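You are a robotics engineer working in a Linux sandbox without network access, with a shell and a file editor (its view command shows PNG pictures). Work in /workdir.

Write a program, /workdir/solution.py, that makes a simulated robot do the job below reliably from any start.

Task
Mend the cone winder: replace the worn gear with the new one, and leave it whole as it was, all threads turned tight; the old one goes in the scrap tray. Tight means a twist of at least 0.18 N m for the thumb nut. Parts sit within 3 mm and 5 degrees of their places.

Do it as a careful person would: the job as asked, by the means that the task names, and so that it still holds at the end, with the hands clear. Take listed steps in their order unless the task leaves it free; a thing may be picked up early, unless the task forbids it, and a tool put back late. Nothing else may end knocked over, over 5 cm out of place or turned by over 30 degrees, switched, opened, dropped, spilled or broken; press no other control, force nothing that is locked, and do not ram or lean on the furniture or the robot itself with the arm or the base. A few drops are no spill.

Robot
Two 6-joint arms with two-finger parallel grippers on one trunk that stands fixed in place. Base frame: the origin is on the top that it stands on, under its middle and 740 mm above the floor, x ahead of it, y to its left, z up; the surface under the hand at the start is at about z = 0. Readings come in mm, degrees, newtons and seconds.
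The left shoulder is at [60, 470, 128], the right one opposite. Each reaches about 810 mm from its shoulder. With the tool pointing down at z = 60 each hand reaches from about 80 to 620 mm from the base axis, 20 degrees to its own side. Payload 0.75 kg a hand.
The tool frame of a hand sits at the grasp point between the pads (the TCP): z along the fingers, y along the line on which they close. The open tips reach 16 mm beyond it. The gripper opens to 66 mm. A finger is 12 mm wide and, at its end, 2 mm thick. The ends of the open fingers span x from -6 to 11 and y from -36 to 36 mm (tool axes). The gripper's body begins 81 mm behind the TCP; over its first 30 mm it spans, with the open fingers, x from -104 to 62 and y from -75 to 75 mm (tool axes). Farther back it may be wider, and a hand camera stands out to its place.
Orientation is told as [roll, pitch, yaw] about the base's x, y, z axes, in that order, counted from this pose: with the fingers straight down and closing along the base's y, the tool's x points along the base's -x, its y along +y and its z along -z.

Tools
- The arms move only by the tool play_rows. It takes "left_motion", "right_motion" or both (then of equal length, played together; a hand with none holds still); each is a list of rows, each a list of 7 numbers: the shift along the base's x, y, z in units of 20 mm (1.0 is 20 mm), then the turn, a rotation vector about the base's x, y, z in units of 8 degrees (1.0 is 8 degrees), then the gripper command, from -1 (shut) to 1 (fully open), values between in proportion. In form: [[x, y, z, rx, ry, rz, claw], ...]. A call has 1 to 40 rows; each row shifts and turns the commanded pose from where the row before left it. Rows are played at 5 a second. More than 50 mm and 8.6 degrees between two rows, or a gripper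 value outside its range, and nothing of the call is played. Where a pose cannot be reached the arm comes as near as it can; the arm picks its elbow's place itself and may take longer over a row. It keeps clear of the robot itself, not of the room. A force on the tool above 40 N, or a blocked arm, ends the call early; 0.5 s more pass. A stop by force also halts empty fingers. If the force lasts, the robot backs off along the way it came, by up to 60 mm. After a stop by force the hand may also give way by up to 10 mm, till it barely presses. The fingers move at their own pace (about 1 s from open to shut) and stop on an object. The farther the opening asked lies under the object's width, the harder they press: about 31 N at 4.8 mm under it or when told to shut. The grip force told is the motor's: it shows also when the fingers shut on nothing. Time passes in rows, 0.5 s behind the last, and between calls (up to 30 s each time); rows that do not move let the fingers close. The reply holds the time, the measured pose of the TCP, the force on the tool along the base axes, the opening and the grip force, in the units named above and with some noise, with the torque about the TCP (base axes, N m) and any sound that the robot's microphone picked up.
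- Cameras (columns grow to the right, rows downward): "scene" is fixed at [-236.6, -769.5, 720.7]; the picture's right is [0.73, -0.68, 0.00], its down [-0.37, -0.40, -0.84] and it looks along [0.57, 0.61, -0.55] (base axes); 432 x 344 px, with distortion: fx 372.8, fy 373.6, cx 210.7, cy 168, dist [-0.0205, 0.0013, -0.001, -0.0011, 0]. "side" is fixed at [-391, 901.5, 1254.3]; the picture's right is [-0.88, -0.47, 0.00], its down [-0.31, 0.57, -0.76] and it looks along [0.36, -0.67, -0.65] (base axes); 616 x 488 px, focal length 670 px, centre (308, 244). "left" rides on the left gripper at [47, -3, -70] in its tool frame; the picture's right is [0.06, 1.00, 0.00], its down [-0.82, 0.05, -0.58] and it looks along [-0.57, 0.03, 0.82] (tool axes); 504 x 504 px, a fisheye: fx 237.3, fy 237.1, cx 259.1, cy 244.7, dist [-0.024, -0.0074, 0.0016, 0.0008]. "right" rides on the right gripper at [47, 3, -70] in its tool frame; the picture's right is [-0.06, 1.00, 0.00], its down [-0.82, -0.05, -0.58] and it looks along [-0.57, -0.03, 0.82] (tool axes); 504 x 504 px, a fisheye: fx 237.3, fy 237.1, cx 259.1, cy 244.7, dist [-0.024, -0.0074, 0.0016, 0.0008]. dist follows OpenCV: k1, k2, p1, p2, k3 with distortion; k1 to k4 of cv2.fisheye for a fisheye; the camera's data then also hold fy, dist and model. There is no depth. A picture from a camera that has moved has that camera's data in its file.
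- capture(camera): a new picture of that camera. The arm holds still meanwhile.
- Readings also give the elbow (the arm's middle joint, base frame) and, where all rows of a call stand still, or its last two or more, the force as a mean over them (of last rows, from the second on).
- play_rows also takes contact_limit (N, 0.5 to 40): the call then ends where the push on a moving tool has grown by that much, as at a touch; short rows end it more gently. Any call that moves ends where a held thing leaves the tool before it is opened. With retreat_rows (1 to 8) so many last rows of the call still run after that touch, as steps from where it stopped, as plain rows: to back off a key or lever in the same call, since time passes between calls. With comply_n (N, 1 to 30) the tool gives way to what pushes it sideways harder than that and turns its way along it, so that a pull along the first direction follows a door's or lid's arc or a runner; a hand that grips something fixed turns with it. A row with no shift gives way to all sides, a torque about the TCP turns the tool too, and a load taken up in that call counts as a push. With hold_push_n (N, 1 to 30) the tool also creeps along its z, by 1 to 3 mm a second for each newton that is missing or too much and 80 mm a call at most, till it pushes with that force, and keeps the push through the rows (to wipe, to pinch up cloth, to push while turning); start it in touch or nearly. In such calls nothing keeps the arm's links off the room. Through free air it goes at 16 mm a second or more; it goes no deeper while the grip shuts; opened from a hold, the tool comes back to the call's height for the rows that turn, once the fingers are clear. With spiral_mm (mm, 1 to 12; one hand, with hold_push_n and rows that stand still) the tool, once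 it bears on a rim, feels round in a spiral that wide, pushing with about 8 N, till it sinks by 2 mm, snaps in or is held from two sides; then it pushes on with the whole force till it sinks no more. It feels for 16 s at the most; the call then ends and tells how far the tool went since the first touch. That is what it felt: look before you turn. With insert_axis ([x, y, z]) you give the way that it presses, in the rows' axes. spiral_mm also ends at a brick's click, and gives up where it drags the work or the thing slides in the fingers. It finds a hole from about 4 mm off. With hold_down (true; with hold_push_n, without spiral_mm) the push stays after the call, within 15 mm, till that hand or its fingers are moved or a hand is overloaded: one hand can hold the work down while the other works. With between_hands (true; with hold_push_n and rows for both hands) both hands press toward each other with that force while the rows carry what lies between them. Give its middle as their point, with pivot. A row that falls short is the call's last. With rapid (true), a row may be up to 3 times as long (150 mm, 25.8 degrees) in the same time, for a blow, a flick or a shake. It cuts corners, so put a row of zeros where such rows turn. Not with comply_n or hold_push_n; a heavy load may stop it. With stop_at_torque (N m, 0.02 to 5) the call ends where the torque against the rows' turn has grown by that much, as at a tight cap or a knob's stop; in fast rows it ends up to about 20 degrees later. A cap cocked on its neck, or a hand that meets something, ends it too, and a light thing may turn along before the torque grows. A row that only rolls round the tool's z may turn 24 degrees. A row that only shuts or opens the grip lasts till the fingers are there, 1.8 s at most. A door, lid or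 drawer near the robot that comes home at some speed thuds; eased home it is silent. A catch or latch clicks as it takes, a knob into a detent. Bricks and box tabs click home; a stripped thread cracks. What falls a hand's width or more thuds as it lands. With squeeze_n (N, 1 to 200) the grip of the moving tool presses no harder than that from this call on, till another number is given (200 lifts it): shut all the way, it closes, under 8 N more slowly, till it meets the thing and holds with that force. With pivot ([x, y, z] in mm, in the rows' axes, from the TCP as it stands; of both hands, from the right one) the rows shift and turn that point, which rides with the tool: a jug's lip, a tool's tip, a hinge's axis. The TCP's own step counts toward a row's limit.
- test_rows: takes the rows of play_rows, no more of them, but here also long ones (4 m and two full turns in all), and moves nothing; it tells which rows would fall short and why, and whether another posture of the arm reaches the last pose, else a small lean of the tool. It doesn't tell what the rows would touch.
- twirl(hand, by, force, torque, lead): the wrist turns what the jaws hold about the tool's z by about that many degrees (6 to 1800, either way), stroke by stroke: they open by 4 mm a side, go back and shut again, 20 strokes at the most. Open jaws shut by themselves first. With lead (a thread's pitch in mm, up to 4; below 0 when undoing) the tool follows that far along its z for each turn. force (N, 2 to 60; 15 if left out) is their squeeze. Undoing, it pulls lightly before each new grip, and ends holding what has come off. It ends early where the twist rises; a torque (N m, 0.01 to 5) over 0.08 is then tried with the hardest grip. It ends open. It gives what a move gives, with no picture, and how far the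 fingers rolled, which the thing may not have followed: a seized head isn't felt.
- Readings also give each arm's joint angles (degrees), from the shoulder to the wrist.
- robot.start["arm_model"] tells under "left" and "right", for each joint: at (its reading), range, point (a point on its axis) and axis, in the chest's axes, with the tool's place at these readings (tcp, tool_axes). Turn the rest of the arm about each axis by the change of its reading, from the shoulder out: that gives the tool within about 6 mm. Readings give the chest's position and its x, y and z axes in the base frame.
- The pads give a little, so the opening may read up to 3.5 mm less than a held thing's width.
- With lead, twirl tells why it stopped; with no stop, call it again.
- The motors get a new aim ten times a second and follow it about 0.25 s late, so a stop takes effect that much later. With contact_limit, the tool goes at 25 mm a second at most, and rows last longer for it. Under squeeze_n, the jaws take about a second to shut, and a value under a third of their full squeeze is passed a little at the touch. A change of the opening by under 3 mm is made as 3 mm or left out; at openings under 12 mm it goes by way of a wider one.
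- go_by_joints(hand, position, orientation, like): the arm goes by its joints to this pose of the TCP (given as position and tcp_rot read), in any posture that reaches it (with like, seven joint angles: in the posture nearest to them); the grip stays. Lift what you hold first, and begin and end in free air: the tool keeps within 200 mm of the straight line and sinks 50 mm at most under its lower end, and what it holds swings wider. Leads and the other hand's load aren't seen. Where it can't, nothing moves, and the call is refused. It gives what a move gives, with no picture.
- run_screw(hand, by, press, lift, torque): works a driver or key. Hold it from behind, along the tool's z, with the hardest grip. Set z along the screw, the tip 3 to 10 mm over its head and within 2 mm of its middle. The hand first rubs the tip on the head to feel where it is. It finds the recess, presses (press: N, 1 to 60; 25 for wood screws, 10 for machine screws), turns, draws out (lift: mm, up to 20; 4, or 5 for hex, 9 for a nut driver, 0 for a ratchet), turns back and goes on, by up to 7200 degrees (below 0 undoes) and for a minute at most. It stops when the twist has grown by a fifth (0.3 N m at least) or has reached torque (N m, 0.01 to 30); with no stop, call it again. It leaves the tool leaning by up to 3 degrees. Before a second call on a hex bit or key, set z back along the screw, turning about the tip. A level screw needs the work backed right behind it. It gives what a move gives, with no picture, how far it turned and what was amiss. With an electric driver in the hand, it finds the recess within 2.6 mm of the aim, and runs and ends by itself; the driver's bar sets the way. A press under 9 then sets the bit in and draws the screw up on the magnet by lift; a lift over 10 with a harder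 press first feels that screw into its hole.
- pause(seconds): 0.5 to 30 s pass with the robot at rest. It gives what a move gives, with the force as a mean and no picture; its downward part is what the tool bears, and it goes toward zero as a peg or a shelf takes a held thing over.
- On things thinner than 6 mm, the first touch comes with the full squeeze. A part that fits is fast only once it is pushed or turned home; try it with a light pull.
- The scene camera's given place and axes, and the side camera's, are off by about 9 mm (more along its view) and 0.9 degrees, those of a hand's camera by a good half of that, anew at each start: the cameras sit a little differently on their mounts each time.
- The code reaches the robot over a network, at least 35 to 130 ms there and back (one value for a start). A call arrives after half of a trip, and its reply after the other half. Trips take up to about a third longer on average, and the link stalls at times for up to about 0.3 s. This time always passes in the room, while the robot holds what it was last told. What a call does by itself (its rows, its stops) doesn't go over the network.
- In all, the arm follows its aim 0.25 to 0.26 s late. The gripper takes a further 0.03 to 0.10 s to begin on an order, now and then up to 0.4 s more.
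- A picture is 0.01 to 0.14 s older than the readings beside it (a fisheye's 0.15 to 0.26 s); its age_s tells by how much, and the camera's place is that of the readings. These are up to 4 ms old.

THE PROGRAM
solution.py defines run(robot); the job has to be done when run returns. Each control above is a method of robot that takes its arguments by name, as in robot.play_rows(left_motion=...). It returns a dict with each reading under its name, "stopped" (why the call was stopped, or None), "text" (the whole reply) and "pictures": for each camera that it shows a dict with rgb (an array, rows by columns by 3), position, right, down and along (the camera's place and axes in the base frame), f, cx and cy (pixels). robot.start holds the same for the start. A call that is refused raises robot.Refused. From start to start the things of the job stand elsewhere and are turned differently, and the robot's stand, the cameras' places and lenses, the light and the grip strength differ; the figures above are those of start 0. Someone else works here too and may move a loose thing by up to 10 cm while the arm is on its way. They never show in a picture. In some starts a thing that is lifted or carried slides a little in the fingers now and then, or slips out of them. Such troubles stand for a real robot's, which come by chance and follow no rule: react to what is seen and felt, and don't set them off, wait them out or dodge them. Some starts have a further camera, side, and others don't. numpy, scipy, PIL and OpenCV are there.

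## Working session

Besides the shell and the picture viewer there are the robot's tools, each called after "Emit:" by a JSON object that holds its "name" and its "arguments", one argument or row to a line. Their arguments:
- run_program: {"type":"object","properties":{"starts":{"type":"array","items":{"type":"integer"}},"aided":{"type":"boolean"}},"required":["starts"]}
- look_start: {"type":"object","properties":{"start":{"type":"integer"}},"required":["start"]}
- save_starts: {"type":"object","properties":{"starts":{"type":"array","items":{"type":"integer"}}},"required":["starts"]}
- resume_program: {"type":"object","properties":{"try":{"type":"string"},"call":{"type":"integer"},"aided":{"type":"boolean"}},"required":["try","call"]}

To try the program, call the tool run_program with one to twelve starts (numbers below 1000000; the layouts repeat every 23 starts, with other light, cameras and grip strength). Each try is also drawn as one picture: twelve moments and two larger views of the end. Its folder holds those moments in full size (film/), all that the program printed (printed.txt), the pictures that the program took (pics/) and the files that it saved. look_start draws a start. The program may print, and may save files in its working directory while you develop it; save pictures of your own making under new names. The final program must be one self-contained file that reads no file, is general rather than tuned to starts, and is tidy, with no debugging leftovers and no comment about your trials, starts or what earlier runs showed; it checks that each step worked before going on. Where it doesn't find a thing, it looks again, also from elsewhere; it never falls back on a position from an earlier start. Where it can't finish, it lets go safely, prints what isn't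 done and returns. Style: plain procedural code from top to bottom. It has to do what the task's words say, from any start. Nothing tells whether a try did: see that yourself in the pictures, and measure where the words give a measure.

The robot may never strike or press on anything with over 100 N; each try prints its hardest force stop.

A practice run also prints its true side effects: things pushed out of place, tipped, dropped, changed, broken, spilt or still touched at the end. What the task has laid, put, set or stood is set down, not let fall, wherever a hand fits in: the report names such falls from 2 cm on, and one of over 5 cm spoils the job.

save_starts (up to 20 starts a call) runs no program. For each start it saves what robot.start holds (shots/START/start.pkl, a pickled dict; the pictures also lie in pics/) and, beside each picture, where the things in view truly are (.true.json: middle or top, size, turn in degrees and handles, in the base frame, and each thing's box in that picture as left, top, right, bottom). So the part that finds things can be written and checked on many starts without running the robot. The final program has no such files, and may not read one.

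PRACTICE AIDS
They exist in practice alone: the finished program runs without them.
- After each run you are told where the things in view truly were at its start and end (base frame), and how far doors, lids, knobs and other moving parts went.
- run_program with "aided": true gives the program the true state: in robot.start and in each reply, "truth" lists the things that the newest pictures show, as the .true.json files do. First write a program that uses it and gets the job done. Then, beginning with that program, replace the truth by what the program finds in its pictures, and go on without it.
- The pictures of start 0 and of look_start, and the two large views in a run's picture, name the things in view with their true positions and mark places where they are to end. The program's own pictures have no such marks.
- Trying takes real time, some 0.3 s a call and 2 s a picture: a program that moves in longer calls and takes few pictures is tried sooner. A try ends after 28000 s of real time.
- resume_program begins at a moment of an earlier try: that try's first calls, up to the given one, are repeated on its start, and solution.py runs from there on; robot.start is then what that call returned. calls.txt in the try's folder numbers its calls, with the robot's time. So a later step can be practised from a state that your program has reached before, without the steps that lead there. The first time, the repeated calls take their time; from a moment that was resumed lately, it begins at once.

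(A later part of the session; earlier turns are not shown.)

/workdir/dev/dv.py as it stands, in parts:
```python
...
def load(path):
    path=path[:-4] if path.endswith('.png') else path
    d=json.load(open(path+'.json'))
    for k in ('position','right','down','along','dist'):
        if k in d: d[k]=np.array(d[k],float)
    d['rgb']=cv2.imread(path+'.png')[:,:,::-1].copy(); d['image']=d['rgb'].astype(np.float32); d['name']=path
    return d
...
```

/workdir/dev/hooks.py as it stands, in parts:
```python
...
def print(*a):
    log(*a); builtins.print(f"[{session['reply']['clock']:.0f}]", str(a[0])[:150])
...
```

```bash
cd /workdir; cat dev/p6_job.py; cat dev/hooks.py; cat dev/lg.sh
```

```text
# ---------------------------------------------------------------- the steps of the job


def begin():
    """Finds the winder and calibrates both arms on it."""
    seated = ["worn gear", "bridge", "nut", "head", "crank"]
    session.update({"untouched": set(seated[1:]), "errors": np.zeros(39), "sightings": [], "drift": 0.03, "last seen": {}})
    parts.update({name: {"on": "room", "pose": np.eye(4)} for name in ("board", "base")})
    parts.update({name: {"on": "base", "pose": SEATS[name]} for name in seated})
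    winder = guess_winder(list(session["robot"].start["pictures"].values()), pose((260, 20, 0)), 180, np.arange(-30, 31, 5))
    for arm in arms.values():
        arm.update({"frame": inv(winder), "first frame": inv(winder), "offsets": np.zeros(6), "grip": GRIPS["nut"][0]})
    go("left", down((60, 230, 215)))
    get_bearings("right", [down((20, -70, 200)), down((20, -70, 190), -45), down((0, -90, 190), -85, 25),
                           down((0, -70, 185), 60), down((0, -80, 185), 170)])
    stand_aside("right")
    get_bearings("left", [down((20, 40, 215)), down((0, 60, 190), -100), down((20, 60, 190), 45), down((0, 40, 175), 85, 20)])


def steady_winder(hand):
    """Presses the winder down by its nut, since it is light enough to come up with what is pulled off it."""
    local = tips((0, 4, 84.6), 85, 20) if hand == "left" else tips((0, -4, 85.5), -85, 35)
    set_opening(hand, 16)
    travel(hand, raised(frame_of("base") @ local, 18))
    look(hand)
    arrive(hand, raised(frame_of("base") @ local, 3), TIP, across=1.5, along=2)
    if not touch_down(hand, frame_of("base") @ local):
        raise Mishap(f"the {hand} hand did not meet the nut")
    follow(hand, [hand_pose(hand)] * 2, free=False, force=(0, 0, -12))
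    status(hand, "steady")


def pull_off(name, yaw, pitch):
    """Pulls the head or the crank off its shaft and stands it on the board."""
    hand, helper, grip = HAND_FOR[name], other(HAND_FOR[name]), GRIPS[name][0]
    find(name)
    if place_of(name) == "base":
        if size(hand_pose(hand)[:2, 3]) < 170:
            stand_aside(hand)
        steady_winder(helper)
        close_on(hand, name, grip, holding(grip, yaw, pitch))
        start = hand_pose(hand)
        if not any(lower(hand, raised(start, 26), 5, force=force * Z) > -8 for force in (12, 18, 24, 30)):
            let_go(hand, name, "base")
            raise Mishap(f"the {name} does not come off")
        status(hand, "pull")
        check_grip(hand, name)
        relax(helper)
        go(helper, hand_pose(helper) @ pose(-60 * Z), speed=14)
        stand_aside(helper)
    park(take(name), name)


STROKE = 330  # degrees by which the wrist turns the nut at a time
PITCH = 1.25  # mm by which it moves along its thread in a full turn


def nut_yaw(hand, wrist):
    """The yaw of a hand over the nut whose last joint is at this angle, counted clockwise."""
    goal = frame_of("base") @ SEATS["nut"] @ holding(GRIPS["nut"][0], 0)
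    return arms[hand]["spin"] * joints_for(hand, goal, ELBOW_UP)[5] + yaw_of(goal) - wrist


def grip_seated_nut(hand, wrist):
    """Shuts the fingers on the nut on its pin, with the wrist at this angle."""
    grip, yaw = GRIPS["nut"][0], nut_yaw(hand, wrist)

    def goal():
        return pose(frame_of("nut")[:3, 3]) @ holding(grip, yaw)

    set_opening(hand, grip.opening)
    near = size(apply(hand_pose(hand), TIP) - apply(goal(), TIP)) < 8
    if near:
        roll(hand, wrist - arms[hand]["spin"] * arms[hand]["q"][5])
    else:
        travel(hand, raised(goal(), 25))
    look(hand)
    (trim if near else arrive)(hand, goal(), TIP, across=0.9, along=1.8, about=5)
    shut(hand, "nut", grip)


def turn_nut(hand, angle):
    """Turns the nut on its pin, clockwise if the angle is above 0. Returns the twist in N m that it then resists with,
    which includes the wrist's own friction of up to 0.1."""
    stopped = twist(hand, angle, TIP)
    if stopped:
        raise Mishap(f"the nut did not turn ({stopped})")
    parts["nut"]["pose"] = raised(SEATS["nut"], np.clip(height_over_seat("nut") - angle / 360 * PITCH, 0, LOOSE["nut"]))
    session["drift"] = SHOVED
    DEV.setdefault("twists", []).append(round(float(-reading(hand, "moment") @ read_pose(hand)[:3, 2]), 2))
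    return -reading(hand, "moment") @ read_pose(hand)[:3, 2]


def follows_a_pull(hand, start):
    """Whether what the hand holds comes up from where the hand had this pose, when it is pulled lightly."""
    relax(hand)
    sink(hand, -10)
    status(hand, "pull")
    relax(hand)
    return hand_pose(hand)[2, 3] > start[2, 3] + 4


def take_nut_off(hand):
    """Undoes the nut stroke by stroke till it follows a light pull, and stands it on the board."""
    find("nut")
    make_way(hand, "nut")
    for _ in range(12):
        if place_of("nut") != "base":
            return park(take("nut"), "nut")
        grip_seated_nut(hand, STROKE / 2)
        start, held = hand_pose(hand), inv(hand_pose(hand)) @ frame_of("nut")
        turn_nut(hand, -STROKE)
        status(hand, "twisted")
        relax(hand)
        if height_over_seat("nut") > LOOSE["nut"] - 2 and follows_a_pull(hand, start):
            parts["nut"] = {"on": hand, "pose": moved(held, -held[1, 3] * Y)}
    raise Mishap("the nut does not come off")


def start_nut(hand):
    """Sets the nut on its pin and gives it the first turn."""
    fetch("nut")
    thread("nut", nut_yaw(hand, -STROKE / 2))
    relax(hand)
    sink(hand, 2)
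    start = hand_pose(hand)
    stopped = twist(hand, STROKE, apply(parts["nut"]["pose"], GRIPS["nut"][0].centre), stop_at_torque=0.25)
    status(hand, "twisted"); truth("nut")
    if stopped or follows_a_pull(hand, start):
        raise Mishap("the nut did not take the thread")
    parts["nut"] = {"on": "base", "pose": raised(SEATS["nut"], LOOSE["nut"] - PITCH)}


def tighten_nut(hand):
    """Turns the nut on in small steps, till the fingers are about to slip over its flutes. Returns whether it came tight."""
    grip_seated_nut(hand, 0)
    twists = [0.0]
    while len(twists) < 24 and sorted(twists)[-2:][0] < 0.38:
        twists.append(turn_nut(hand, 2))
    log("tighten", np.array(twists)); DEV["twists"] = []
    relax(hand)
    return sorted(twists)[-2] > 0.31


def put_nut_on(hand):
    """Runs the nut down in short steps, so that the fingers do not slip far when it bears, and then turns it tight."""
    find("nut")
    make_way(hand, "nut")
    if place_of("nut") != "base":
        start_nut(hand)
    for _ in range(12):
        grip_seated_nut(hand, -STROKE / 2)
        DEV["twists"] = []
        bears = any(turn_nut(hand, 20) > 0.22 for _ in range(STROKE // 20))
        status(hand, f"twisted {DEV['twists']}")
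        relax(hand)
        if bears and tighten_nut(hand):
            return leave_seated("nut")
    raise Mishap("the nut does not come tight")


def press_on(name):
    """Presses the head or the crank onto its shaft, harder and harder till it snaps home."""
    hand, snaps = HAND_FOR[name], session["snaps"]
    find(name)
    make_way(hand, name)
    choice = place_of(name) == "base" and choose_grip(hand, name)
    if choice:
        close_on(hand, name, *choice)
    else:
        fetch(name)
        thread(name, USUAL_YAW[hand])
    for force in range(6, 55, 6):
        snapped = session["snaps"] > snaps
        lower(hand, seating(name, USUAL_YAW[hand], 0), 3, force=-force * Z)
        status(hand, f"press {force} {height_over_seat(name):.1f}")
        if snapped or size(reading(hand, "force")) > 31:
            break
    if session["snaps"] == snaps and follows_a_pull(hand, hand_pose(hand)):
        raise Mishap(f"the {name} did not snap home")
    leave_seated(name)


def take_bridge_off(hand):
    """Lifts the bridge off and rests it on the board. The hand stays on it till it goes back."""
    fetch("bridge")
    set_down(hand, "bridge", parking_place(hand, "bridge", np.eye(4)))
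    relax(hand)


def is_scrapped():
    middle = apply(inv(frame_of("tray")), middle_of("worn gear", frame_of("worn gear")))
    return np.abs(middle[:2]).max() < 25 and middle[2] < 28


def scrap_worn_gear(hand):
    find("worn gear")
    find("tray")
    if place_of("worn gear") == "room" and is_scrapped() and not choose_grip(hand, "worn gear"):
        return
    fetch("worn gear")
    if not locate(hand, "tray"):
        raise Mishap("the tray was not found")
    set_down(hand, "worn gear", carrying(hand, "worn gear", frame_of("tray") @ pose(4 * Z), USUAL_YAW[hand]), "tray")
    let_go(hand, "worn gear", "room")
    if not (confirm(look(hand), "worn gear") and is_scrapped()):
        raise Mishap("the worn gear is not seen in the tray")


def fit_loose(name):
    """Puts the new gear or the bridge in its place."""
    hand = HAND_FOR[name]
    fetch(name)
    thread(name, USUAL_YAW[hand])
    for height in np.arange(ENTRIES[name] - 12, 3, -12):
        lower(hand, seating(name, USUAL_YAW[hand], height))
    touch_down(hand, seating(name, USUAL_YAW[hand], 0))
    status(hand, f"in {height_over_seat(name):.1f}")
    if height_over_seat(name) > 5:
        raise Mishap(f"the {name} does not go down")
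    leave_seated(name)


def finish(hand):
    """Makes sure that the worn gear is still in the tray, and takes the hands away."""
    make_way(hand, "tray")
    if not (locate(hand, "tray") and locate(hand, "worn gear") and is_scrapped()):
        scrap_worn_gear(hand)
    stand_aside(hand)


# ---------------------------------------------------------------- the job


def recover():
    """After a mishap: notes what has left the fingers, and takes the empty hands out of the way."""
    for hand in HANDS:
        relax(hand)
        if load_of(hand) and not still_holds(hand):
            lose(load_of(hand))
    for hand in sorted(HANDS, key=lambda hand: -hand_pose(hand)[2, 3]):
        if not load_of(hand):
            set_opening(hand, arms[hand]["grip"].opening)
            if hand_pose(hand)[2, 3] < 170:
                lower(hand, raised(hand_pose(hand), 30), 8)
            stand_aside(hand)


def persist(step, *arguments):
    """Does a step, going on from wherever a mishap leaves it."""
    for attempt in range(8):
        try:
            if attempt:
                recover()
            return step(*arguments)
        except (Mishap, session["robot"].Refused, np.linalg.LinAlgError) as trouble:
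            print(f"Mishap: {trouble}")
    raise Unfinished("it went wrong too often")


def give_up():
    """Puts down what the hands hold and takes them away, as far as that can be done."""
    for hand in HANDS:
        for action in (recover, lambda: load_of(hand) and park(hand, load_of(hand)), lambda: stand_aside(hand)):
            try:
                action()
            except (Unfinished, session["robot"].Refused, np.linalg.LinAlgError) as trouble:
                print(f"While letting go: {trouble}")


STEPS = [
    ("find the winder", begin),
    ("find the new gear", find, "new gear"),
    ("find the scrap tray", find, "tray"),
    ("take the head off", pull_off, "head", -85, 30),
    ("take the crank off", pull_off, "crank", 90, 10),
    ("take the nut off", take_nut_off, "right"),
    ("take the bridge off", take_bridge_off, "left"),
    ("put the worn gear in the tray", scrap_worn_gear, "right"),
    ("put the new gear in", fit_loose, "new gear"),
    ("put the bridge back", fit_loose, "bridge"),
    ("put the nut back and turn it tight", put_nut_on, "right"),
    ("put the head back", press_on, "head"),
    ("put the crank back", press_on, "crank"),
    ("check the tray and take the hands away", finish, "right"),
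]


def run(robot):
    session.update(robot=robot, reply=robot.start, snaps=0)
    for hand in HANDS:
        set_up_arm(hand)
    for number, (_, step, *arguments) in enumerate(STEPS):
        try:
            persist(step, *arguments)
        except Unfinished as trouble:
            give_up()
            print(f"Stopped, as {trouble}. Not done: " + "; ".join(title for title, *_ in STEPS[number:]) + ".")
            return
    print("The cone winder is mended, and the worn gear is in the scrap tray.")


import pickle
np.set_printoptions(precision=2, suppress=True, linewidth=200)
KEPT = []
DEV = {"from": None, "step": 0, "truth": True, "until": None}
import builtins
def log(*a):
    with open("log.txt", "a") as f: builtins.print(f"[{session['reply']['clock']:.0f}]", *a, file=f)
def print(*a):
    log(*a); builtins.print(f"[{session['reply']['clock']:.0f}]", str(a[0])[:150])
def keep(pic):
    n = len(KEPT); KEPT.append(n)
    d = {k: v for k, v in pic.items() if k not in ("image", "fingers", "rgb")}
    d["png"] = cv2.imencode(".png", pic["rgb"])[1]
    d["width"] = float(reading(pic["hand"], "width")); d["parts"] = {k: dict(v) for k, v in parts.items()}; d["clock"] = session["reply"]["clock"]
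    d["widths"] = {h: float(reading(h, "width")) for h in HANDS}; d["untouched"] = set(session["untouched"]); d["q"] = arms[pic["hand"]]["q"]; d["hands"] = {h: hand_pose(h) for h in HANDS}; d["truth"] = session["reply"].get("truth")
    pickle.dump(d, open(f"k{session['reply']['clock']:06.1f}_{n}.pkl", "wb"))
def status(hand, tag=""):
    r = session["reply"]; T = hand_pose(hand)
    log(tag, hand, T[:3, 3], turn_of(T @ inv(DOWN)), "F", r[hand + "_force"], "M", r[hand + "_moment"], "w", r[hand + "_width"], r[hand + "_grasp_force"], r["stopped"], [l for l in r["text"].split("\n") if not l.startswith(("left_", "right_", "chest", "clock", "left joints", "right joints", "truth"))])
def truth(*names):
    if "truth" not in session["robot"].start or not DEV["truth"]: return
    r = session["robot"].capture(camera="side" if "side" in session["robot"].start["pictures"] or DEV.get("side") else "scene")
    for t in r.get("truth", {"things": []})["things"] if isinstance(r.get("truth"), dict) else r.get("truth", []):
        if "centre" in t and any(n in t["name"] for n in names): log("TRUE", t["name"], t["centre"], t.get("yaw"), t.get("tilt"))
def save_state(tag):
    pickle.dump(({h: {**a, "grip": tuple(a["grip"])} for h, a in arms.items()}, parts, {k: v for k, v in session.items() if k not in ("robot", "reply")}), open(f"state_{tag}.pkl", "wb")); log("STATE", tag, session["reply"]["clock"])
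TRACE = []
_use = use
def use(tool, **arguments):
    r = _use(tool, **arguments)
    TRACE.append({"tool": tool, "args": arguments, "reply": {k: v for k, v in r.items() if k not in ("pictures", "truth")}, "q": {h: arms[h]["q"].copy() for h in HANDS}, "true": {h: hand_pose(h) for h in HANDS}, "aim": {h: arms[h]["aim"].copy() for h in HANDS}})
    return r
def save_trace():
    pickle.dump((TRACE, {h: {**a, "grip": None} for h, a in arms.items()}), open("trace.pkl", "wb"))
def load_state(robot, path):
    session.update(robot=robot, reply=robot.start)
    a, p, *s = pickle.load(open(path, "rb")); arms.update(a); parts.update(p); session.update(*s)
    for h in HANDS: arms[h]["grip"] = Grip(*arms[h]["grip"])
_persist = persist
def persist(step, *arguments):
    DEV["step"] += 1
    if DEV["from"] and DEV["step"] <= DEV["from"][1]: return
    if DEV["until"] and DEV["step"] > DEV["until"]: return
    if step is not begin: log("STEP", DEV["step"], step.__name__, *arguments)
    _persist(step, *arguments); save_state(DEV["step"])
_run = run
def run(robot):
    global set_up_arm
    if DEV["from"]:
        set_up_arm = lambda h: h == "right" and load_state(robot, f"/workdir/runs/{DEV['from'][0]}/state_{DEV['from'][1]}.pkl")
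    try: _run(robot)
    finally: save_trace()
def mean_force(hand):
    play(hand, [row_of(hand, np.zeros(6))] * 3); return session["reply"].get(hand + "_mean force")
#!/bin/bash
# lg.sh run [from-pattern] : the log without looks
sed -n "/${2:-.}/,\$p" /workdir/runs/$1/log.txt | grep -v "\] look\|\] travel\|\] search\|STATE" | cut -c1-${W:-170}
```

```bash
cd /workdir; cat dev/tr.py; W=200 dev/lg.sh 040_start9 "STEP 6" | head -70
```

```text
import pickle,sys,numpy as np
np.set_printoptions(precision=1,suppress=True,linewidth=200)
T,_=pickle.load(open(f'/workdir/runs/{sys.argv[1]}/trace.pkl','rb')); h=sys.argv[4]
for t in T:
    r=t['reply']
    if float(sys.argv[2])<=r['clock']<=float(sys.argv[3]):
        print(round(r['clock'],1),t['tool'],{k[0]:len(v) for k,v in t['args'].items() if k.endswith('motion')},t['true'][h][:3,3],'F',r[h+'_force'],'w',r[h+'_width'],r[h+'_grasp_force'],(r['stopped'] or '')[:70],[l for l in r['text'].split('\n') if 'heard' in l])
[192] STEP 6 take_nut_off right
[244] trim 18 [1.11 0.14 0.28] [ 0.14 -0.32  1.89  0.02]
[246] shut nut right [-0.33 -3.01 85.25] [ -0.37  -0.09 -89.91] F [-1.3, -6.3, -0.1] M [0.11, -0.06, 0.03] w 25.9 33.7 None []
[255] twisted right [-1.52 -2.52 86.04] [  -0.71    0.69 -120.31] F [-1.1, -1.5, 1.8] M [0.0, 0.14, -0.03] w 25.9 33.1 None []
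[263] trim 1 [1.6  0.66 0.51] [ 0.78  0.18 -1.65 -0.05]
[265] shut nut right [ 0.01 -3.87 89.67] [  0.12   0.39 -89.85] F [0.7, -2.8, 0.3] M [0.04, -0.11, 0.03] w 25.9 32.8 None []
[274] twisted right [-2.29 -3.63 89.98] [  -0.31    0.89 -120.72] F [2.2, 5.7, 6.4] M [-0.15, 0.13, -0.07] w 25.9 33.8 None []
[295] trim 9 [1.48 0.07 0.03] [-0.05  0.18  2.01 -0.28]
[297] shut nut right [-0.53 -6.21 80.46] [  0.13  -0.42 -89.7 ] F [1.5, 1.6, 0.0] M [0.02, 0.03, 0.06] w 29.6 32.5 None []
[298] Mishap: the fingers shut to 30 mm on the nut
[332] trim 6 [0.43 0.11 0.49] [ 0.03  0.68  0.53 -0.01]
[334] shut nut right [-0.25 -4.02 86.81] [ -0.46  -0.33 -89.88] F [-1.0, -4.1, -0.6] M [0.0, 0.02, -0.01] w 25.9 33.0 None []
[342] twisted right [-2.15 -3.46 87.57] [  -0.77    0.21 -120.57] F [-1.2, -3.2, 2.8] M [0.21, 0.16, -0.04] w 25.9 32.8 None []
[356] trim 4 [0.91 0.2  0.12] [ 0.22 -0.09  1.05 -0.28]
[358] shut nut right [-0.2  -3.37 87.29] [  0.01  -0.33 -89.72] F [0.4, 1.5, 1.0] M [-0.09, 0.03, 0.0] w 25.9 32.8 None []
[366] twisted right [-2.01 -3.11 88.15] [  -0.34    0.19 -120.4 ] F [0.7, 0.0, 5.5] M [0.19, 0.13, 0.01] w 25.9 32.8 None []
[378] trim 3 [1.15 0.51 0.65] [-0.74 -0.43  1.27  0.37]
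[380] shut nut right [-0.06 -3.1  86.86] [  0.45  -0.2  -90.19] F [1.2, 3.8, 1.3] M [-0.04, 0.05, -0.03] w 25.9 33.4 None []
[389] twisted right [-1.37 -2.61 87.75] [   0.01    0.51 -120.75] F [-0.5, -4.6, -2.3] M [0.24, 0.07, -0.04] w 25.5 32.6 None []
[401] trim 3 [0.15 0.02 0.15] [-0.05 -0.17 -0.17 -0.32]
[403] shut nut right [-0.17 -3.45 90.8 ] [  0.49   0.17 -89.57] F [0.8, 4.4, 1.2] M [-0.11, 0.04, 0.0] w 25.5 33.2 None []
[411] twisted right [-1.78 -3.19 91.36] [   0.      0.81 -120.53] F [0.9, 0.4, 6.3] M [0.08, 0.17, -0.01] w 25.5 32.6 None []
[423] trim 3 [1.53 0.55 0.15] [ 0.58 -0.15 -1.71  0.44]
[425] shut nut right [-0.12 -3.54 94.42] [  0.03  -0.29 -90.42] F [0.2, -2.5, -0.2] M [-0.06, -0.01, 0.01] w 25.2 33.2 None []
[434] twisted right [-2.41 -3.   94.93] [  -0.03    0.46 -121.25] F [2.1, 3.3, 6.5] M [-0.09, 0.08, -0.1] w 25.2 33.3 None []
[437] pull right [ -2.08  -3.88 100.88] [   0.32    0.79 -121.42] F [-0.1, -1.0, -3.1] M [0.05, -0.05, -0.03] w 25.2 33.0 None []
[453] grip nut 73 0.73 [-0.86  0.06 -1.21 -0.   -0.3   0.  ] 0
[458] down nut right [103.28 -74.59  31.45] [ 0.32 -0.05 10.05] F [-2.3, -3.4, 17.2] M [-0.28, 0.24, -0.04] w 25.2 32.7 None []
[461] STEP 7 take_bridge_off left
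[478] trim 1 [1.23 0.04 0.48] [ 0.06 -0.29 -1.25 -0.01]
[480] shut bridge left [-0.18 25.58 76.75] [-0.43 -0.24 89.86] F [0.6, -2.4, 1.1] M [0.07, 0.12, 0.01] w 29.2 32.8 None []
[485] grip bridge 240 0.91 [-0.2   0.38  0.18  0.04  0.15  0.09] 0
[490] grip bridge 263 0.96 [ 0.01  0.01 -0.03  0.02 -0.07  0.01] 0
[494] down bridge left [129.39 125.99  30.94] [-0.27 -0.42 89.85] F [-2.7, 3.4, 16.9] M [0.14, 0.21, -0.09] w 29.2 32.6 None []
[494] STEP 8 scrap_worn_gear right
[506] trim 1 [0.52 0.25 0.1 ] [-0.25  0.09 -0.53  0.2 ]
[508] shut worn gear right [ 0.7  -2.98 59.58] [  0.34   0.23 -80.19] F [0.5, 1.5, -0.2] M [-0.14, 0.02, 0.01] w 20.7 32.7 None []
[516] grip worn gear 146 0.69 [-0.27  0.27 -0.27  0.05  0.01 -5.58] 0
[523] confirm tray 106 0.96 [  14.98 -349.77   11.34] [ 0.03 -0.08 57.3 ] [-0.02  0.85  0.17  0.01  0.01 -0.22]
[526] grip worn gear 143 0.66 [ 0.08  0.04 -0.2   0.02 -0.1   0.06] 0
[526] confirm tray 107 0.98 [  15.41 -349.12   11.35] [ 0.03 -0.1  57.3 ] [ 0.43  0.65  0.01  0.02 -0.    0.2 ]
[532] down worn gear right [  15.44 -352.19   42.27] [  0.41   0.28 -80.36] F [-0.3, -2.9, 10.8] M [-0.16, 0.29, 0.02] w 20.7 33.3 None []
[536] confirm worn gear 158 0.57 [  14.74 -349.78   14.73] [-0.06  0.44 57.3 ] [-0.66 -0.54 -0.41 -0.43  0.03 -0.05]
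[536] STEP 9 fit_loose new gear
[541] confirm new gear 312 1.0 [ -67.   -183.99   12.18] [-0.1  -0.05 57.3 ] [-0.21 -0.22  0.54 -0.11 -0.34 -0.06]
[544] confirm new gear 246 0.86 [ -66.92 -183.87   11.47] [ 0.16  0.46 57.3 ] [ 0.08  0.12 -0.71 -0.52  0.26 -0.07]
[547] confirm new gear 206 0.83 [ -66.78 -183.81   11.38] [ 0.19  0.25 57.3 ] [ 0.13  0.06 -0.09  0.21  0.03 -0.05]
[551] trim 1 [0.05 0.11 0.36] [-0.2  -0.33  0.05  0.24]
[553] shut new gear right [ -66.52 -187.24   38.28] [ -0.83  -0.25 -80.23] F [-0.8, -1.9, 0.3] M [0.16, -0.01, 0.0] w 20.7 33.0 None []
[555] grip new gear 169 0.8 [ 0.06  0.3   0.17 -0.03  0.09 -0.21] 1
[560] grip new gear 181 0.9 [ 0.02  0.05 -0.13 -0.03 -0.11 -0.06] 1
[564] trim 1 [0.08 0.34 0.42] [-0.36 -0.15 -9.07  0.25]
[564] grip new gear 189 0.92 [ 0.01 -0.   -0.02 -0.01 -0.   -0.01] 1
[580] trim 10 [1.13 0.22 0.11] [-0.36 -0.14 -4.58  0.59]
[580] over new gear [ 0.36  0.14 50.58  0.8   0.    0.  ]
[582] sunk new gear [ 0.47 -0.57 40.33  0.36  0.    0.  ] [-2.2 -7.6 -2.4]
[588] in 0.5 right [ 0.11 -3.73 59.39] [ -0.39   0.03 -80.1 ] F [1.4, 1.8, 15.7] M [-0.17, 0.05, -0.04] w 20.0 32.9 None []
[592] seated new gear 177 0.87 [-0.1  -0.2   0.33  0.1   0.    0.  ]
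[592] STEP 10 fit_loose bridge
[594] grip bridge 271 0.99 [ 0.03  0.02 -0.1  -0.    0.23  0.08] 0
[604] grip bridge 215 0.81 [-0.   -0.   -0.05  0.01  0.1  -0.  ] 0
[608] trim 1 [0.51 0.49 0.25] [-0.7   0.43 -9.47 -0.03]
[608] grip bridge 228 0.88 [ 0.03  0.    0.02  0.01 -0.04 -0.01] 0
[621] trim 8 [0.23 0.25 0.2 ] [ 0.24  0.21 -3.28 -0.13]
[621] over bridge [-0.24 -0.21 24.28 -0.16  0.13  0.13]
[623] sunk bridge [-0.26  0.37 15.71  0.83  0.46  0.12] [-0.2 -1.8 -0.1]
[626] in 7.6 left [ 0.76 25.   84.2 ] [-0.94 -0.11 90.22] F [-1.9, 5.9, 23.0] M [0.17, 0.14, -0.02] w 29.2 32.3 None []
[626] Mishap: the bridge does not go down
[632] grip bridge 229 0.89 [ 0.17 -0.03 -1.95 -0.02  3.37 -0.04] 4
[634] grip bridge 231 0.87 [-0.07  0.01 -0.2  -0.    0.32  0.03] 4
```

```bash
cd /workdir; cat > dev/tq.py <<'E'
import pickle,sys,numpy as np
np.set_printoptions(precision=2,suppress=True,linewidth=220)
T,A=pickle.load(open(f'/workdir/runs/{sys.argv[1]}/trace.pkl','rb')); h=sys.argv[4]
for i,t in enumerate(T):
    r=t['reply']
    if float(sys.argv[2])<=r['clock']<=float(sys.argv[3]):
        aim=T[i+1]['aim'][h] if i+1<len(T) else t['aim'][h]
        print(round(r['clock'],1),t['tool'][:4],[len(v) for k,v in t['args'].items() if k.endswith('motion')],t['true'][h][:3,3].round(1),'q',t['q'][h],'aim-q',aim-t['q'][h],'F',r[h+'_force'],(r['stopped'] or '')[:30])
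print(A[h]['sag'],A[h]['friction'])
E
python3 dev/tq.py 040_start9 192 300 right
```

```text
200.5 play [40] [  19.9 -229.9  194.7] q [ 63.7   -2.27  99.16  -4.86  81.91 102.5 ] aim-q [-0.17 -1.93  0.11 -0.23  0.1  -0.37] F [1.4, 3.9, 0.4] 
204.9 play [19] [  19.9 -229.9  194.7] q [ 63.7   -2.27  99.16  -4.86  81.91 102.5 ] aim-q [-0.17 -1.93  0.11 -0.23  0.1  -0.37] F [1.3, 3.7, 0.8] 
206.1 play [1] [  19.5 -231.   194.8] q [ 63.7   -2.43  99.33  -4.93  81.98 102.01] aim-q [-0.17 -1.76 -0.06 -0.16  0.04  0.12] F [2.0, 2.6, 0.3] 
211.8 play [24] [ -0.7  -3.5 111.4] q [ 76.82  43.69  44.96  -4.86  90.17 165.7 ] aim-q [ 0.06 -3.1   0.49 -0.03 -0.6  -0.17] F [1.6, 9.7, 1.1] 
213.2 play [1] [ -0.8  -3.2 101.7] q [ 76.85  42.62  48.72  -4.89  86.41 165.45] aim-q [-0.1  -2.62 -0.34  0.01  0.15 -0.33] F [1.8, 9.1, 1.2] 
214.7 play [4] [-0.5 -3.1 90.9] q [ 76.86  43.18  49.77  -5.    85.18 165.38] aim-q [-0.11 -0.47  0.1   0.11 -0.23 -0.26] F [0.9, 2.5, 2.3] 
216.3 play [5] [-0.8 -4.4 88.3] q [ 76.84  42.95  50.67  -4.93  84.62 165.4 ] aim-q [-0.09 -0.87 -1.27 -0.1   0.6   0.04] F [1.0, 4.7, 1.9] 
217.9 play [5] [-0.1 -1.6 88.4] q [ 76.87  42.94  50.67  -5.02  83.78 165.42] aim-q [-0.13 -1.44 -1.31  0.06  0.56  0.04] F [0.4, 0.4, 0.0] 
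219.6 play [5] [ 1.   1.1 91. ] q [ 76.84  43.    50.1   -5.03  83.57 165.41] aim-q [-0.1  -1.5  -0.77 -0.02  0.84  0.06] F [0.6, 5.0, 0.4] 
221.2 play [5] [ 0.4 -3.1 90.1] q [ 76.8   43.02  50.22  -5.04  84.67 165.36] aim-q [-0.07 -1.06 -0.91 -0.02  0.37  0.1 ] F [-0.1, 3.2, 0.7] 
222.8 play [5] [ 0.8 -2.5 89.2] q [ 76.79  43.03  50.38  -5.09  84.27 165.29] aim-q [-0.06 -1.07 -1.11  0.01  0.62  0.13] F [0.4, 5.5, 0.4] 
224.4 play [5] [ 0.  -1.9 90.2] q [ 76.81  42.73  50.73  -4.89  83.86 165.33] aim-q [-0.08 -0.81 -1.5  -0.04  0.94  0.01] F [-0.2, 0.3, 0.2] 
226.1 play [5] [ 0.5 -1.8 91.9] q [ 76.79  42.64  50.56  -4.96  83.99 165.31] aim-q [-0.06 -0.84 -1.37  0.04  0.55  0.08] F [-0.1, -5.2, -1.8] 
227.7 play [5] [ 0.6 -2.4 89.8] q [ 76.77  43.03  50.25  -4.99  84.41 165.26] aim-q [-0.05 -1.08 -1.1  -0.    0.32  0.11] F [-1.7, -5.1, -1.7] 
229.3 play [5] [ 1.1 -2.9 90.8] q [ 76.72  43.    50.11  -5.01  84.68 165.18] aim-q [ 0.   -0.86 -0.99 -0.01  0.07  0.13] F [0.6, 3.1, 1.0] 
230.9 play [5] [-1.4 -4.4 92.7] q [ 76.93  42.38  50.89  -5.02  84.54 165.4 ] aim-q [-0.2  -0.11 -1.79 -0.02  0.46 -0.17] F [-0.4, -2.4, 1.1] 
232.6 play [5] [ 1.6 -1.2 90.2] q [ 76.88  42.81  50.6   -5.45  83.67 165.47] aim-q [-0.16 -0.89 -1.54  0.16  0.75 -0.01] F [-1.1, -5.3, -1.5] 
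234.2 play [5] [ 2.6  0.5 87.4] q [ 76.66  44.17  48.61  -5.01  85.01 165.3 ] aim-q [ 0.04 -2.08  0.4  -0.11 -0.25  0.23] F [-1.8, -6.0, -2.0] 
235.8 play [5] [ 0.1 -4.7 87.1] q [ 76.67  44.21  48.6   -4.72  86.62 165.25] aim-q [ 0.05 -1.12  0.45  0.12 -0.08  0.1 ] F [-0.3, -0.4, 1.1] 
237.5 play [5] [-0.7 -7.8 83. ] q [ 76.66  44.08  49.63  -4.71  86.44 165.26] aim-q [ 0.07 -0.96 -0.54 -0.01  0.05  0.05] F [-0.6, -3.7, -0.7] 
239.1 play [5] [ 1.1 -3.3 82.6] q [ 76.62  44.42  49.08  -4.74  85.61 165.18] aim-q [ 0.12 -1.87  0.04  0.04 -0.1   0.13] F [-1.7, -6.4, -0.6] 
240.8 play [5] [-0.7 -4.  80.3] q [ 76.78  44.57  49.24  -4.75  85.72 165.34] aim-q [-0.04 -1.77 -0.09  0.01  0.07 -0.1 ] F [-1.4, -2.1, -1.0] 
242.5 play [5] [-1.  -5.7 81.8] q [ 76.76  44.03  49.95  -4.75  85.55 165.34] aim-q [-0.02 -1.4  -0.76  0.    0.35  0.06] F [-1.0, -3.7, -2.8] 
244.2 play [5] [-0.2 -3.  85.1] q [ 76.79  43.9   49.54  -4.83  85.23 165.29] aim-q [-0.04 -1.7  -0.36  0.09 -0.07  0.1 ] F [-1.0, -5.0, -1.6] 
245.0 play [1] [-0.2 -3.  85.2] q [ 76.8   44.    49.34  -4.86  85.43 165.28] aim-q [-0.04 -1.44 -0.43  0.03 -0.06  0.06] F [-0.6, -2.7, -0.7] 
246.2 play [1] [-0.3 -3.  85.3] q [ 76.77  44.02  49.3   -4.76  85.48 165.25] aim-q [-0.01 -1.46 -0.38 -0.07 -0.1   0.1 ] F [-1.3, -6.3, -0.1] 
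255.0 play [40] [-1.5 -2.5 86. ] q [  76.65   43.71   49.72   -4.06   85.04 -164.52] aim-q [ 0.11 -1.15 -0.8  -0.28  0.33 -0.13] F [-1.1, -1.5, 1.8] 
255.8 play [1] [-1.5 -2.4 86. ] q [  76.65   43.74   49.67   -4.06   85.06 -164.52] aim-q [-0.03 -1.37 -0.57  0.    0.12  0.06] F [0.2, -1.2, 0.3] 
257.0 play [1] [-1.5 -2.4 86. ] q [  76.65   43.74   49.67   -4.06   85.06 -164.52] aim-q [-0.03 -1.37 -0.57  0.    0.12  0.06] F [-0.9, -1.7, -0.2] 
261.0 play [17] [-1.9 -2.  85.9] q [ 76.68  43.65  49.85  -4.    84.8  164.26] aim-q [-0.06 -1.28 -0.76 -0.06  0.38  0.8 ] F [0.0, 1.3, 1.3] 
263.3 play [5] [-0.8 -3.6 89.8] q [ 76.72  42.93  50.44  -4.55  84.64 165.15] aim-q [ 0.02 -0.73 -1.5  -0.01  0.76 -0.14] F [-1.1, -2.5, -1.3] 
264.1 play [1] [-0.9 -4.  89.7] q [ 76.7   42.93  50.45  -4.48  84.75 165.11] aim-q [ 0.   -1.27 -0.67 -0.07  0.1   0.1 ] F [-0.5, -1.0, -0.6] 
265.4 play [1] [ 0.  -3.9 89.7] q [ 76.65  43.1   50.15  -4.6   84.95 165.06] aim-q [ 0.05 -1.43 -0.38  0.05 -0.09  0.15] F [0.7, -2.8, 0.3] 
274.0 play [40] [-2.3 -3.6 90. ] q [  76.74   42.91   50.44   -4.18   84.77 -164.01] aim-q [-0.04 -1.24 -0.67  0.12  0.09 -0.78] F [2.2, 5.7, 6.4] 
274.8 play [1] [-2.2 -3.6 90. ] q [  76.74   42.82   50.61   -4.21   84.6  -163.99] aim-q [-0.02 -1.17 -0.84  0.03  0.39  0.04] F [2.0, 2.5, 4.2] 
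275.9 play [1] [-2.2 -3.6 90. ] q [  76.74   42.82   50.61   -4.21   84.6  -163.99] aim-q [-0.02 -1.17 -0.84  0.03  0.39  0.04] F [1.2, 4.1, 0.9] 
279.9 play [17] [-2.  -2.9 91.2] q [ 76.73  42.93  50.19  -4.21  84.83 164.43] aim-q [-0.02 -1.28 -0.41  0.03  0.16  0.62] F [1.4, 4.4, 2.4] 
282.1 play [5] [ 1.4  0.4 92.1] q [ 76.71  43.79  48.42  -4.85  85.39 164.9 ] aim-q [ 0.03 -1.9   0.28  0.14 -0.35 -0.01] F [-0.7, -6.0, -2.7] 
283.8 play [5] [ 1.6 -6.7 84.6] q [ 76.51  43.9   49.65  -4.86  85.99 164.65] aim-q [ 0.24 -1.16 -0.9   0.04  0.64  0.31] F [0.8, 3.6, 0.4] 
285.4 play [5] [-1.  -1.7 92.1] q [ 76.68  43.12  49.64  -4.26  84.98 164.67] aim-q [ 0.09 -1.03 -0.92  0.1   0.59  0.04] F [-0.5, -2.7, -0.5] 
287.0 play [5] [ 0.5 -2.5 88.3] q [ 76.65  43.73  49.24  -4.64  85.39 164.62] aim-q [ 0.13 -1.59 -0.54  0.05  0.23  0.1 ] F [0.5, 0.4, 0.0] 
288.7 play [5] [-0.4 -2.2 88.6] q [ 76.83  43.69  49.27  -4.84  85.36 164.82] aim-q [-0.04 -1.28 -0.56  0.23  0.61 -0.14] F [0.5, 1.7, 0.1] 
290.3 play [5] [-0.3 -2.1 88.5] q [ 76.86  43.7   49.26  -4.94  85.34 164.85] aim-q [-0.07 -1.33 -0.54  0.13  0.65  0.02] F [0.5, 5.4, 0.4] 
291.9 play [5] [-0.4 -4.5 86.4] q [ 76.86  43.67  49.71  -5.1   85.5  164.95] aim-q [-0.08 -1.29 -0.98  0.2   0.53 -0.04] F [-0.5, -0.1, 0.2] 
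293.6 play [5] [-0.5 -4.4 92. ] q [ 76.85  42.94  49.98  -5.04  85.36 164.95] aim-q [-0.08 -0.89 -1.28 -0.03  0.57  0.06] F [-0.5, -1.4, -0.3] 
295.3 play [5] [-0.1 -3.6 87.3] q [ 76.83  42.89  51.    -5.04  83.99 165.06] aim-q [-0.07 -0.92 -2.34  0.04  1.4  -0.05] F [1.4, 2.8, 0.2] 
296.1 play [1] [-0.8 -6.1 80.6] q [ 76.87  42.89  52.25  -5.11  83.34 165.15] aim-q [-0.05 -1.21 -2.01  0.11  1.15 -0.04] F [1.2, 7.4, 1.4] 
297.3 play [1] [-0.5 -6.2 80.5] q [ 76.88  42.96  52.16  -5.23  83.44 165.17] aim-q [-0.06 -1.27 -1.92  0.23  1.05 -0.06] F [1.5, 1.6, 0.0] 
298.3 play [1] [-0.6 -6.2 79.6] q [ 76.85  42.91  52.42  -5.11  83.15 165.15] aim-q [-0.02 -1.22 -2.18  0.11  1.33 -0.04] F [2.1, 7.7, 1.2] 
299.2 play [1] [-0.6 -6.2 79.6] q [ 76.85  42.91  52.42  -5.11  83.15 165.15] aim-q [-0.02 -1.22 -2.18  0.11  1.33 -0.04] F [2.4, 7.1, 1.0] 
300.0 play [1] [-1.  -7.  77.7] q [ 76.89  42.9   52.8   -5.16  82.98 165.21] aim-q [-0.05 -1.19 -1.12  0.09  0.67 -0.01] F [1.1, 5.9, 0.8] 
[ 0.04  0.32 -0.52  0.09  0.08  0.03] [0.17 0.31 0.54 0.19 0.28 0.2 ]
```

```bash
cd /workdir; W=220 dev/lg.sh 040_start8 "STEP 4" | head -40; echo; W=200 dev/lg.sh 040_start1 "STEP 7" | head -70
```

```text
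[79] STEP 4 pull_off head -85 30
[90] trim 1 [1.73 0.46 0.61] [ 0.11  0.61  1.51 -0.24]
[91] steady left [ 0.93 11.77 98.85] [-15.3   16.32  84.47] F [2.0, -3.4, 12.1] M [0.02, 0.15, -0.07] w 16.3 0.3 None []
[105] trim 2 [0.78 0.14 0.58] [-0.59 -0.32 -0.96 -0.48]
[107] shut head right [  0.59 -57.52  92.71] [ 22.83  23.97 -82.33] F [0.0, 2.1, 3.1] M [0.01, 0.16, 0.04] w 34.6 32.6 None []
[110] pull right [  3.07 -53.44 134.87] [ 25.17  24.75 -82.35] F [-0.6, -0.4, -3.1] M [0.07, -0.03, -0.02] w 31.0 19.8 None ['heard: pop']
[110] grip head 32 0.39 [-4.54  0.09  2.5   0.24 12.33  0.01] 18
[123] Mishap: the head has slipped out of the fingers
[142] confirm head 63 1.0 [  98.58 -168.12   10.6 ] [ 0.07 -0.18 57.3 ] [ 0.02  0.08  0.18 -0.01  0.21  0.06]
[145] confirm head 87 1.0 [  98.52 -168.48   11.29] [ 0.06 -0.04 57.3 ] [-0.06 -0.35  0.69 -0.13 -0.   -0.06]
[147] confirm head 87 0.91 [  98.42 -168.38   11.23] [ 0.04  0.44 57.3 ] [-0.1   0.1  -0.06 -0.48 -0.02  0.11]
[151] trim 1 [0.29 0.06 0.29] [ 0.17  0.11 -0.29  0.52]
[153] shut head right [  99.05 -171.84   37.14] [ -0.57  -0.12 -80.52] F [-0.2, -0.1, -0.2] M [-0.02, -0.01, 0.0] w 34.6 33.4 None []
[156] grip head 76 0.8 [-0.37  0.06 -0.23 -0.09 -0.04 -0.01] 0
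[159] down head right [ 100.44 -167.53   36.82] [  0.18   0.23 -80.52] F [-1.2, -0.6, 9.1] M [0.06, 0.26, 0.0] w 34.6 33.0 None []
[163] STEP 5 pull_off crank 90 10
[184] trim 5 [1.19 0.82 0.9 ] [-1.55 -0.04 -1.3   0.81]
[188] steady right [  1.3  -14.6   95.75] [ 26.5   28.4  -81.56] F [3.7, 3.6, 10.7] M [0.23, -0.18, -0.03] w 27.2 32.6 None []
[194] Mishap: the winder has moved
[227] trim 2 [1.3  0.87 0.62] [ 1.12 -0.04 -1.18 -0.09]
[229] steady right [-42.77 -22.58  97.4 ] [ 31.18  25.38 -98.48] F [2.3, 4.3, 9.2] M [0.27, -0.1, -0.03] w 16.3 0.1 None []
[248] trim 6 [1.28 0.51 0.19] [-0.32 -0.69  1.69  0.23]
[250] shut crank left [-14.67  67.29  89.63] [-6.15  8.4  72.51] F [-0.9, 1.1, 0.0] M [-0.03, 0.02, -0.01] w 25.0 32.8 None []
[252] pull left [-12.45  63.32 125.51] [-7.99  8.86 72.29] F [0.2, 0.5, -3.4] M [-0.13, -0.07, -0.01] w 25.0 33.2 None ['heard: pop']
[252] grip crank 96 0.81 [ 0.76  0.03  0.14 -0.37 -0.32  0.43] 10
[272] grip crank 109 0.9 [ 0.09 -0.06  0.06 -0.07 -0.06  0.18] 10
[275] down crank left [-15.82 194.59  32.25] [-0.11 39.1  -0.06] F [2.4, 1.9, 10.5] M [0.15, 0.13, -0.06] w 25.0 33.6 None []
[278] STEP 6 take_nut_off right
[296] trim 1 [0.6  0.48 0.27] [ 0.53  0.04 -0.62  0.14]
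[298] shut nut right [-38.83 -11.08  87.8 ] [  0.18   0.08 -91.68] F [0.8, -1.3, -0.3] M [0.05, 0.12, 0.03] w 25.3 33.0 None []
[307] twisted right [-40.28 -10.46  88.18] [  -0.36    0.98 -122.41] F [1.1, 0.1, 4.9] M [0.03, 0.07, -0.04] w 25.3 32.8 None []
[317] trim 2 [1.04 0.25 0.85] [-0.56 -0.91 -1.14 -0.24]
[319] shut nut right [-38.5  -10.97  88.99] [  0.33   0.09 -91.28] F [-0.3, 0.6, 0.6] M [-0.16, -0.19, 0.01] w 25.3 33.0 None []
[328] twisted right [-40.23 -10.56  89.58] [  -0.15    0.82 -122.02] F [-1.4, -4.8, 2.0] M [0.02, 0.11, -0.04] w 25.3 33.1 None []
[339] trim 3 [0.08 0.78 0.16] [ 0.82 -0.44 -0.09 -0.74]
[341] shut nut right [-38.91 -10.77  89.38] [  0.23   0.03 -90.78] F [0.6, -1.1, 0.4] M [0.01, 0.09, 0.04] w 25.3 32.7 None []
[350] twisted right [-40.33 -10.46  90.26] [  -0.06    0.62 -121.42] F [0.1, -4.0, 7.9] M [-0.06, 0.03, -0.05] w 25.3 33.2 None []
[358] trim 1 [0.53 0.14 0.23] [ 0.12 -0.22  0.54 -0.54]
[360] shut nut right [-38.67 -11.48  89.92] [  0.31  -0.23 -90.99] F [-0.1, -0.9, 5.7] M [-0.17, 0.19, -0.02] w 25.3 33.2 None []
[369] twisted right [-40.71 -10.97  90.2 ] [  -0.19    0.65 -122.02] F [-1.0, -3.8, 3.6] M [0.06, 0.12, -0.07] w 25.3 33.5 None []

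[371] STEP 7 take_bridge_off left
[395] trim 6 [1.   0.37 0.69] [ 0.82 -0.77  1.23 -0.13]
[397] shut bridge left [-0.54 26.41 74.49] [ 0.61 -0.04 90.11] F [-0.3, 1.6, -0.6] M [-0.05, -0.03, -0.01] w 29.4 30.9 None []
[403] Mishap: the left arm was stopped (stopped in row 8 (left hand): the held thing left the tool; the commanded pose is now the measured one)
[436] trim 5 [0.51 0.54 0.03] [-0.62 -0.2  -0.62 -0.08]
[438] shut bridge left [-0.58 25.97 76.24] [-0.64 -0.56 89.96] F [1.7, -1.5, -0.6] M [0.05, 0.03, -0.01] w 29.4 30.9 None []
[444] grip bridge 253 0.94 [-0.49  0.22  0.41  0.02  0.19 -0.02] 0
[446] Mishap: the left arm was stopped on its way (stopped in row 5 (left hand): the held thing left the tool; the commanded pose is now the measured one)
[491] confirm bridge 158 0.68 [-2.17  9.43 83.45] [17.69 -0.16 54.5 ] [-4.22 -2.43  3.73 -1.26  1.84 -0.66]
[495] confirm bridge 148 0.53 [-2.09  8.07 84.89] [17.55  1.69 54.52] [ 0.08 -1.35  1.44 -1.71 -0.14  0.71]
[495] Mishap: the bridge is not where it was
[519] confirm bridge 230 0.79 [-3.57  4.37 80.59] [14.18 -1.42 55.5 ] [-1.19  0.84  3.09 -2.21 -1.77 -0.1 ]
[521] confirm bridge 225 0.82 [-2.27  3.42 82.95] [10.81 -0.67 56.27] [ 1.3  -0.95  2.36 -0.73 -3.46  0.19]
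[526] trim 2 [1.05 0.56 0.38] [ 0.65  0.05 -1.26 -0.39]
[528] shut bridge left [  0.66  29.77 102.32] [ 5.08 11.76 90.11] F [-0.3, 0.7, 0.2] M [-0.05, -0.01, -0.03] w 30.6 31.1 None []
[530] grip bridge 205 0.78 [ 0.27  0.52 -0.13  0.03  0.47 -0.15] 4
[534] grip bridge 229 0.83 [-0.06  0.03 -0.01  0.04  0.01 -0.02] 4
[538] down bridge left [130.43 127.11  30.82] [-3.86  3.15 90.42] F [-0.6, 0.0, 6.4] M [0.12, 0.17, 0.01] w 30.4 31.0 None []
[538] STEP 8 scrap_worn_gear right
[554] trim 4 [0.48 0.31 0.61] [ 0.2  -0.68  0.53 -1.7 ]
[556] shut worn gear right [ 0.26 -2.33 58.44] [ -0.05   0.74 -78.28] F [0.4, 0.6, 0.4] M [-0.13, 0.03, 0.02] w 20.7 31.0 None []
[564] grip worn gear 145 0.72 [-0.27  0.12 -0.27  0.06 -0.04 -4.18] 1
[569] confirm tray 76 0.72 [  14.43 -349.19   10.81] [ 0.04 -0.05 57.3 ] [ 0.11  0.42  0.05  0.   -0.   -0.  ]
[572] grip worn gear 142 0.67 [ 0.01 -0.01 -0.1   0.01 -0.12  0.07] 1
[572] confirm tray 82 0.86 [  14.67 -349.3    10.94] [ 0.04 -0.03 57.3 ] [ 0.24 -0.1   0.12 -0.03  0.    0.07]
[578] down worn gear right [  16.19 -350.71   41.24] [  0.19   0.84 -79.62] F [-2.6, -1.9, 17.7] M [-0.06, 0.19, 0.05] w 20.7 30.9 None []
[582] confirm worn gear 167 0.6 [  15.73 -348.     15.05] [ 0.16  0.01 57.3 ] [-0.24  0.09 -0.33 -0.21  0.2  -0.08]
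[582] STEP 9 fit_loose new gear
[586] confirm new gear 274 0.93 [ -92.48 -249.87    6.76] [-12.46   0.05  55.93] [-0.69  0.35 -0.04  0.36  0.17  0.19]
[592] confirm new gear 4 0.01 [ -92.75 -249.41    6.69] [-12.41  -0.19  55.94] [-0.26  0.46 -0.07  0.45  0.05 -0.9 ]
[592] Mishap: the new gear is not where it was
[615] confirm new gear 305 1.0 [-113.71 -167.3     0.85] [-0.55 -0.28 57.3 ] [-0.37 -0.31  1.24  0.24 -0.64 -0.  ]
[619] confirm new gear 266 0.86 [-114.03 -167.88   -0.06] [-0.    0.15 57.3 ] [-0.32 -0.58 -0.91 -0.43  0.55 -0.08]
[622] confirm new gear 219 0.86 [-114.01 -167.7     0.12] [ 0.05  0.12 57.3 ] [ 0.02  0.18  0.18  0.03  0.05 -0.01]
[632] trim 5 [0.79 0.38 0.41] [ 0.3  -0.89 -0.91 -0.98]
[634] shut new gear right [-113.63 -169.23   28.02] [ -0.09   0.63 -78.42] F [0.6, 0.4, 1.6] M [-0.05, 0.05, 0.0] w 20.0 30.9 None []
[635] grip new gear 188 0.91 [ 0.05  0.16 -0.3  -0.1   0.05 -0.26] 1
[640] grip new gear 188 0.92 [ 0.04  0.02 -0.15 -0.02 -0.11 -0.12] 1
[645] trim 2 [0.58 0.06 0.98] [ 0.05  0.3  -9.6  -0.48]
[645] grip new gear 187 0.94 [ 0.02 -0.   -0.02  0.01  0.01 -0.09] 1
[652] trim 4 [0.65 0.32 0.31] [-0.59 -0.51 -3.75 -1.08]
[652] over new gear [ 0.59  0.51 49.75  0.52  0.    0.  ]
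[653] sunk new gear [ 0.55  0.09 41.56  0.26  0.    0.  ] [ 0.7 -0.1  1.2]
[660] in 0.4 right [ 0.18 -1.35 59.81] [ -0.13   0.81 -79.99] F [0.2, -0.7, 11.2] M [-0.22, -0.07, -0.02] w 20.0 30.9 None []
[664] seated new gear 181 0.85 [-0.18  0.06  0.2   0.13  0.    0.  ]
[664] STEP 10 fit_loose bridge
[666] grip bridge 259 0.94 [ 0.2  -0.16 -1.47  0.12  0.01 -0.05] 4
[675] grip bridge 225 0.85 [ 0.02 -0.01 -0.1   0.08  0.04  0.  ] 4
[678] trim 1 [0.86 0.11 0.97] [ 0.11 -0.12 -9.71 -0.18]
[678] grip bridge 238 0.89 [-0.01 -0.01 -0.11  0.1   0.06  0.02] 4
[680] trim 1 [0.77 0.05 0.25] [-0.26  0.57 -3.84 -0.14]
[680] over bridge [ 0.26 -0.57 24.84 -0.23 -0.56  0.14]
[682] sunk bridge [-0.33  0.22 15.25  0.76 -0.05  0.09] [-0.5  1.1 -0.4]
[686] in -2.1 left [ 0.77 26.68 72.39] [-3.52  3.86 90.37] F [0.0, 2.2, 14.9] M [0.31, 0.23, 0.01] w 29.4 31.3 None []
[690] seated bridge 154 0.83 [ 0.62 -0.14  0.17 -0.07  0.44  0.05]
[690] STEP 11 put_nut_on right
[702] confirm nut 96 0.98 [100.67 -74.89  11.5 ] [ 0.09  0.33 57.3 ] [ 0.09  0.48  0.26 -0.43  0.29  0.  ]
[706] confirm nut 84 0.79 [100.44 -75.    11.86] [ 0.67  1.26 57.28] [-0.24 -0.12  0.36 -0.94  0.58  0.02]
[708] confirm nut 91 0.86 [100.2  -75.01  11.78] [ 1.21  1.19 57.27] [-0.23 -0.   -0.08  0.07  0.54 -0.  ]
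[720] trim 6 [0.9  0.31 0.04] [-0.52  0.07 -1.09  1.46]
[722] shut nut right [101.09 -78.62  32.95] [ -1.53  -0.7  -96.47] F [-0.8, -1.3, 0.4] M [0.09, -0.03, -0.03] w 26.0 30.4 None []
[723] grip nut 56 0.54 [-0.03  0.07 -0.1  -0.    0.01  0.  ] 1
[741] grip nut 66 0.65 [ 0.06  0.12  0.07 -0.01  0.02  0.  ] 1
[748] trim 3 [0.7  0.38 0.14] [-0.67 -0.39 -9.78  0.63]
[748] grip nut 62 0.6 [ 0.03  0.1   0.05 -0.   -0.01  0.  ] 1
[752] trim 1 [0.21 0.37 0.03] [-0.52 -0.12 -3.23  0.83]
[752] over nut [ 0.52  0.12 14.23  0.63  0.    0.  ]
[753] sunk nut [ 0.31 -0.07  8.11  0.42  0.    0.  ] [0.5 1.8 3.7]
[764] twisted right [-0.88 -3.48 94.33] [  0.06  -2.21 -98.8 ] F [-0.5, -4.8, 1.9] M [-0.01, 0.23, 0.04] w 25.5 30.8 None []
[766] pull right [-0.98 -3.48 94.43] [  0.06  -2.22 -99.1 ] F [0.9, 4.3, -7.7] M [0.12, 0.19, 0.01] w 25.5 31.0 None []
```

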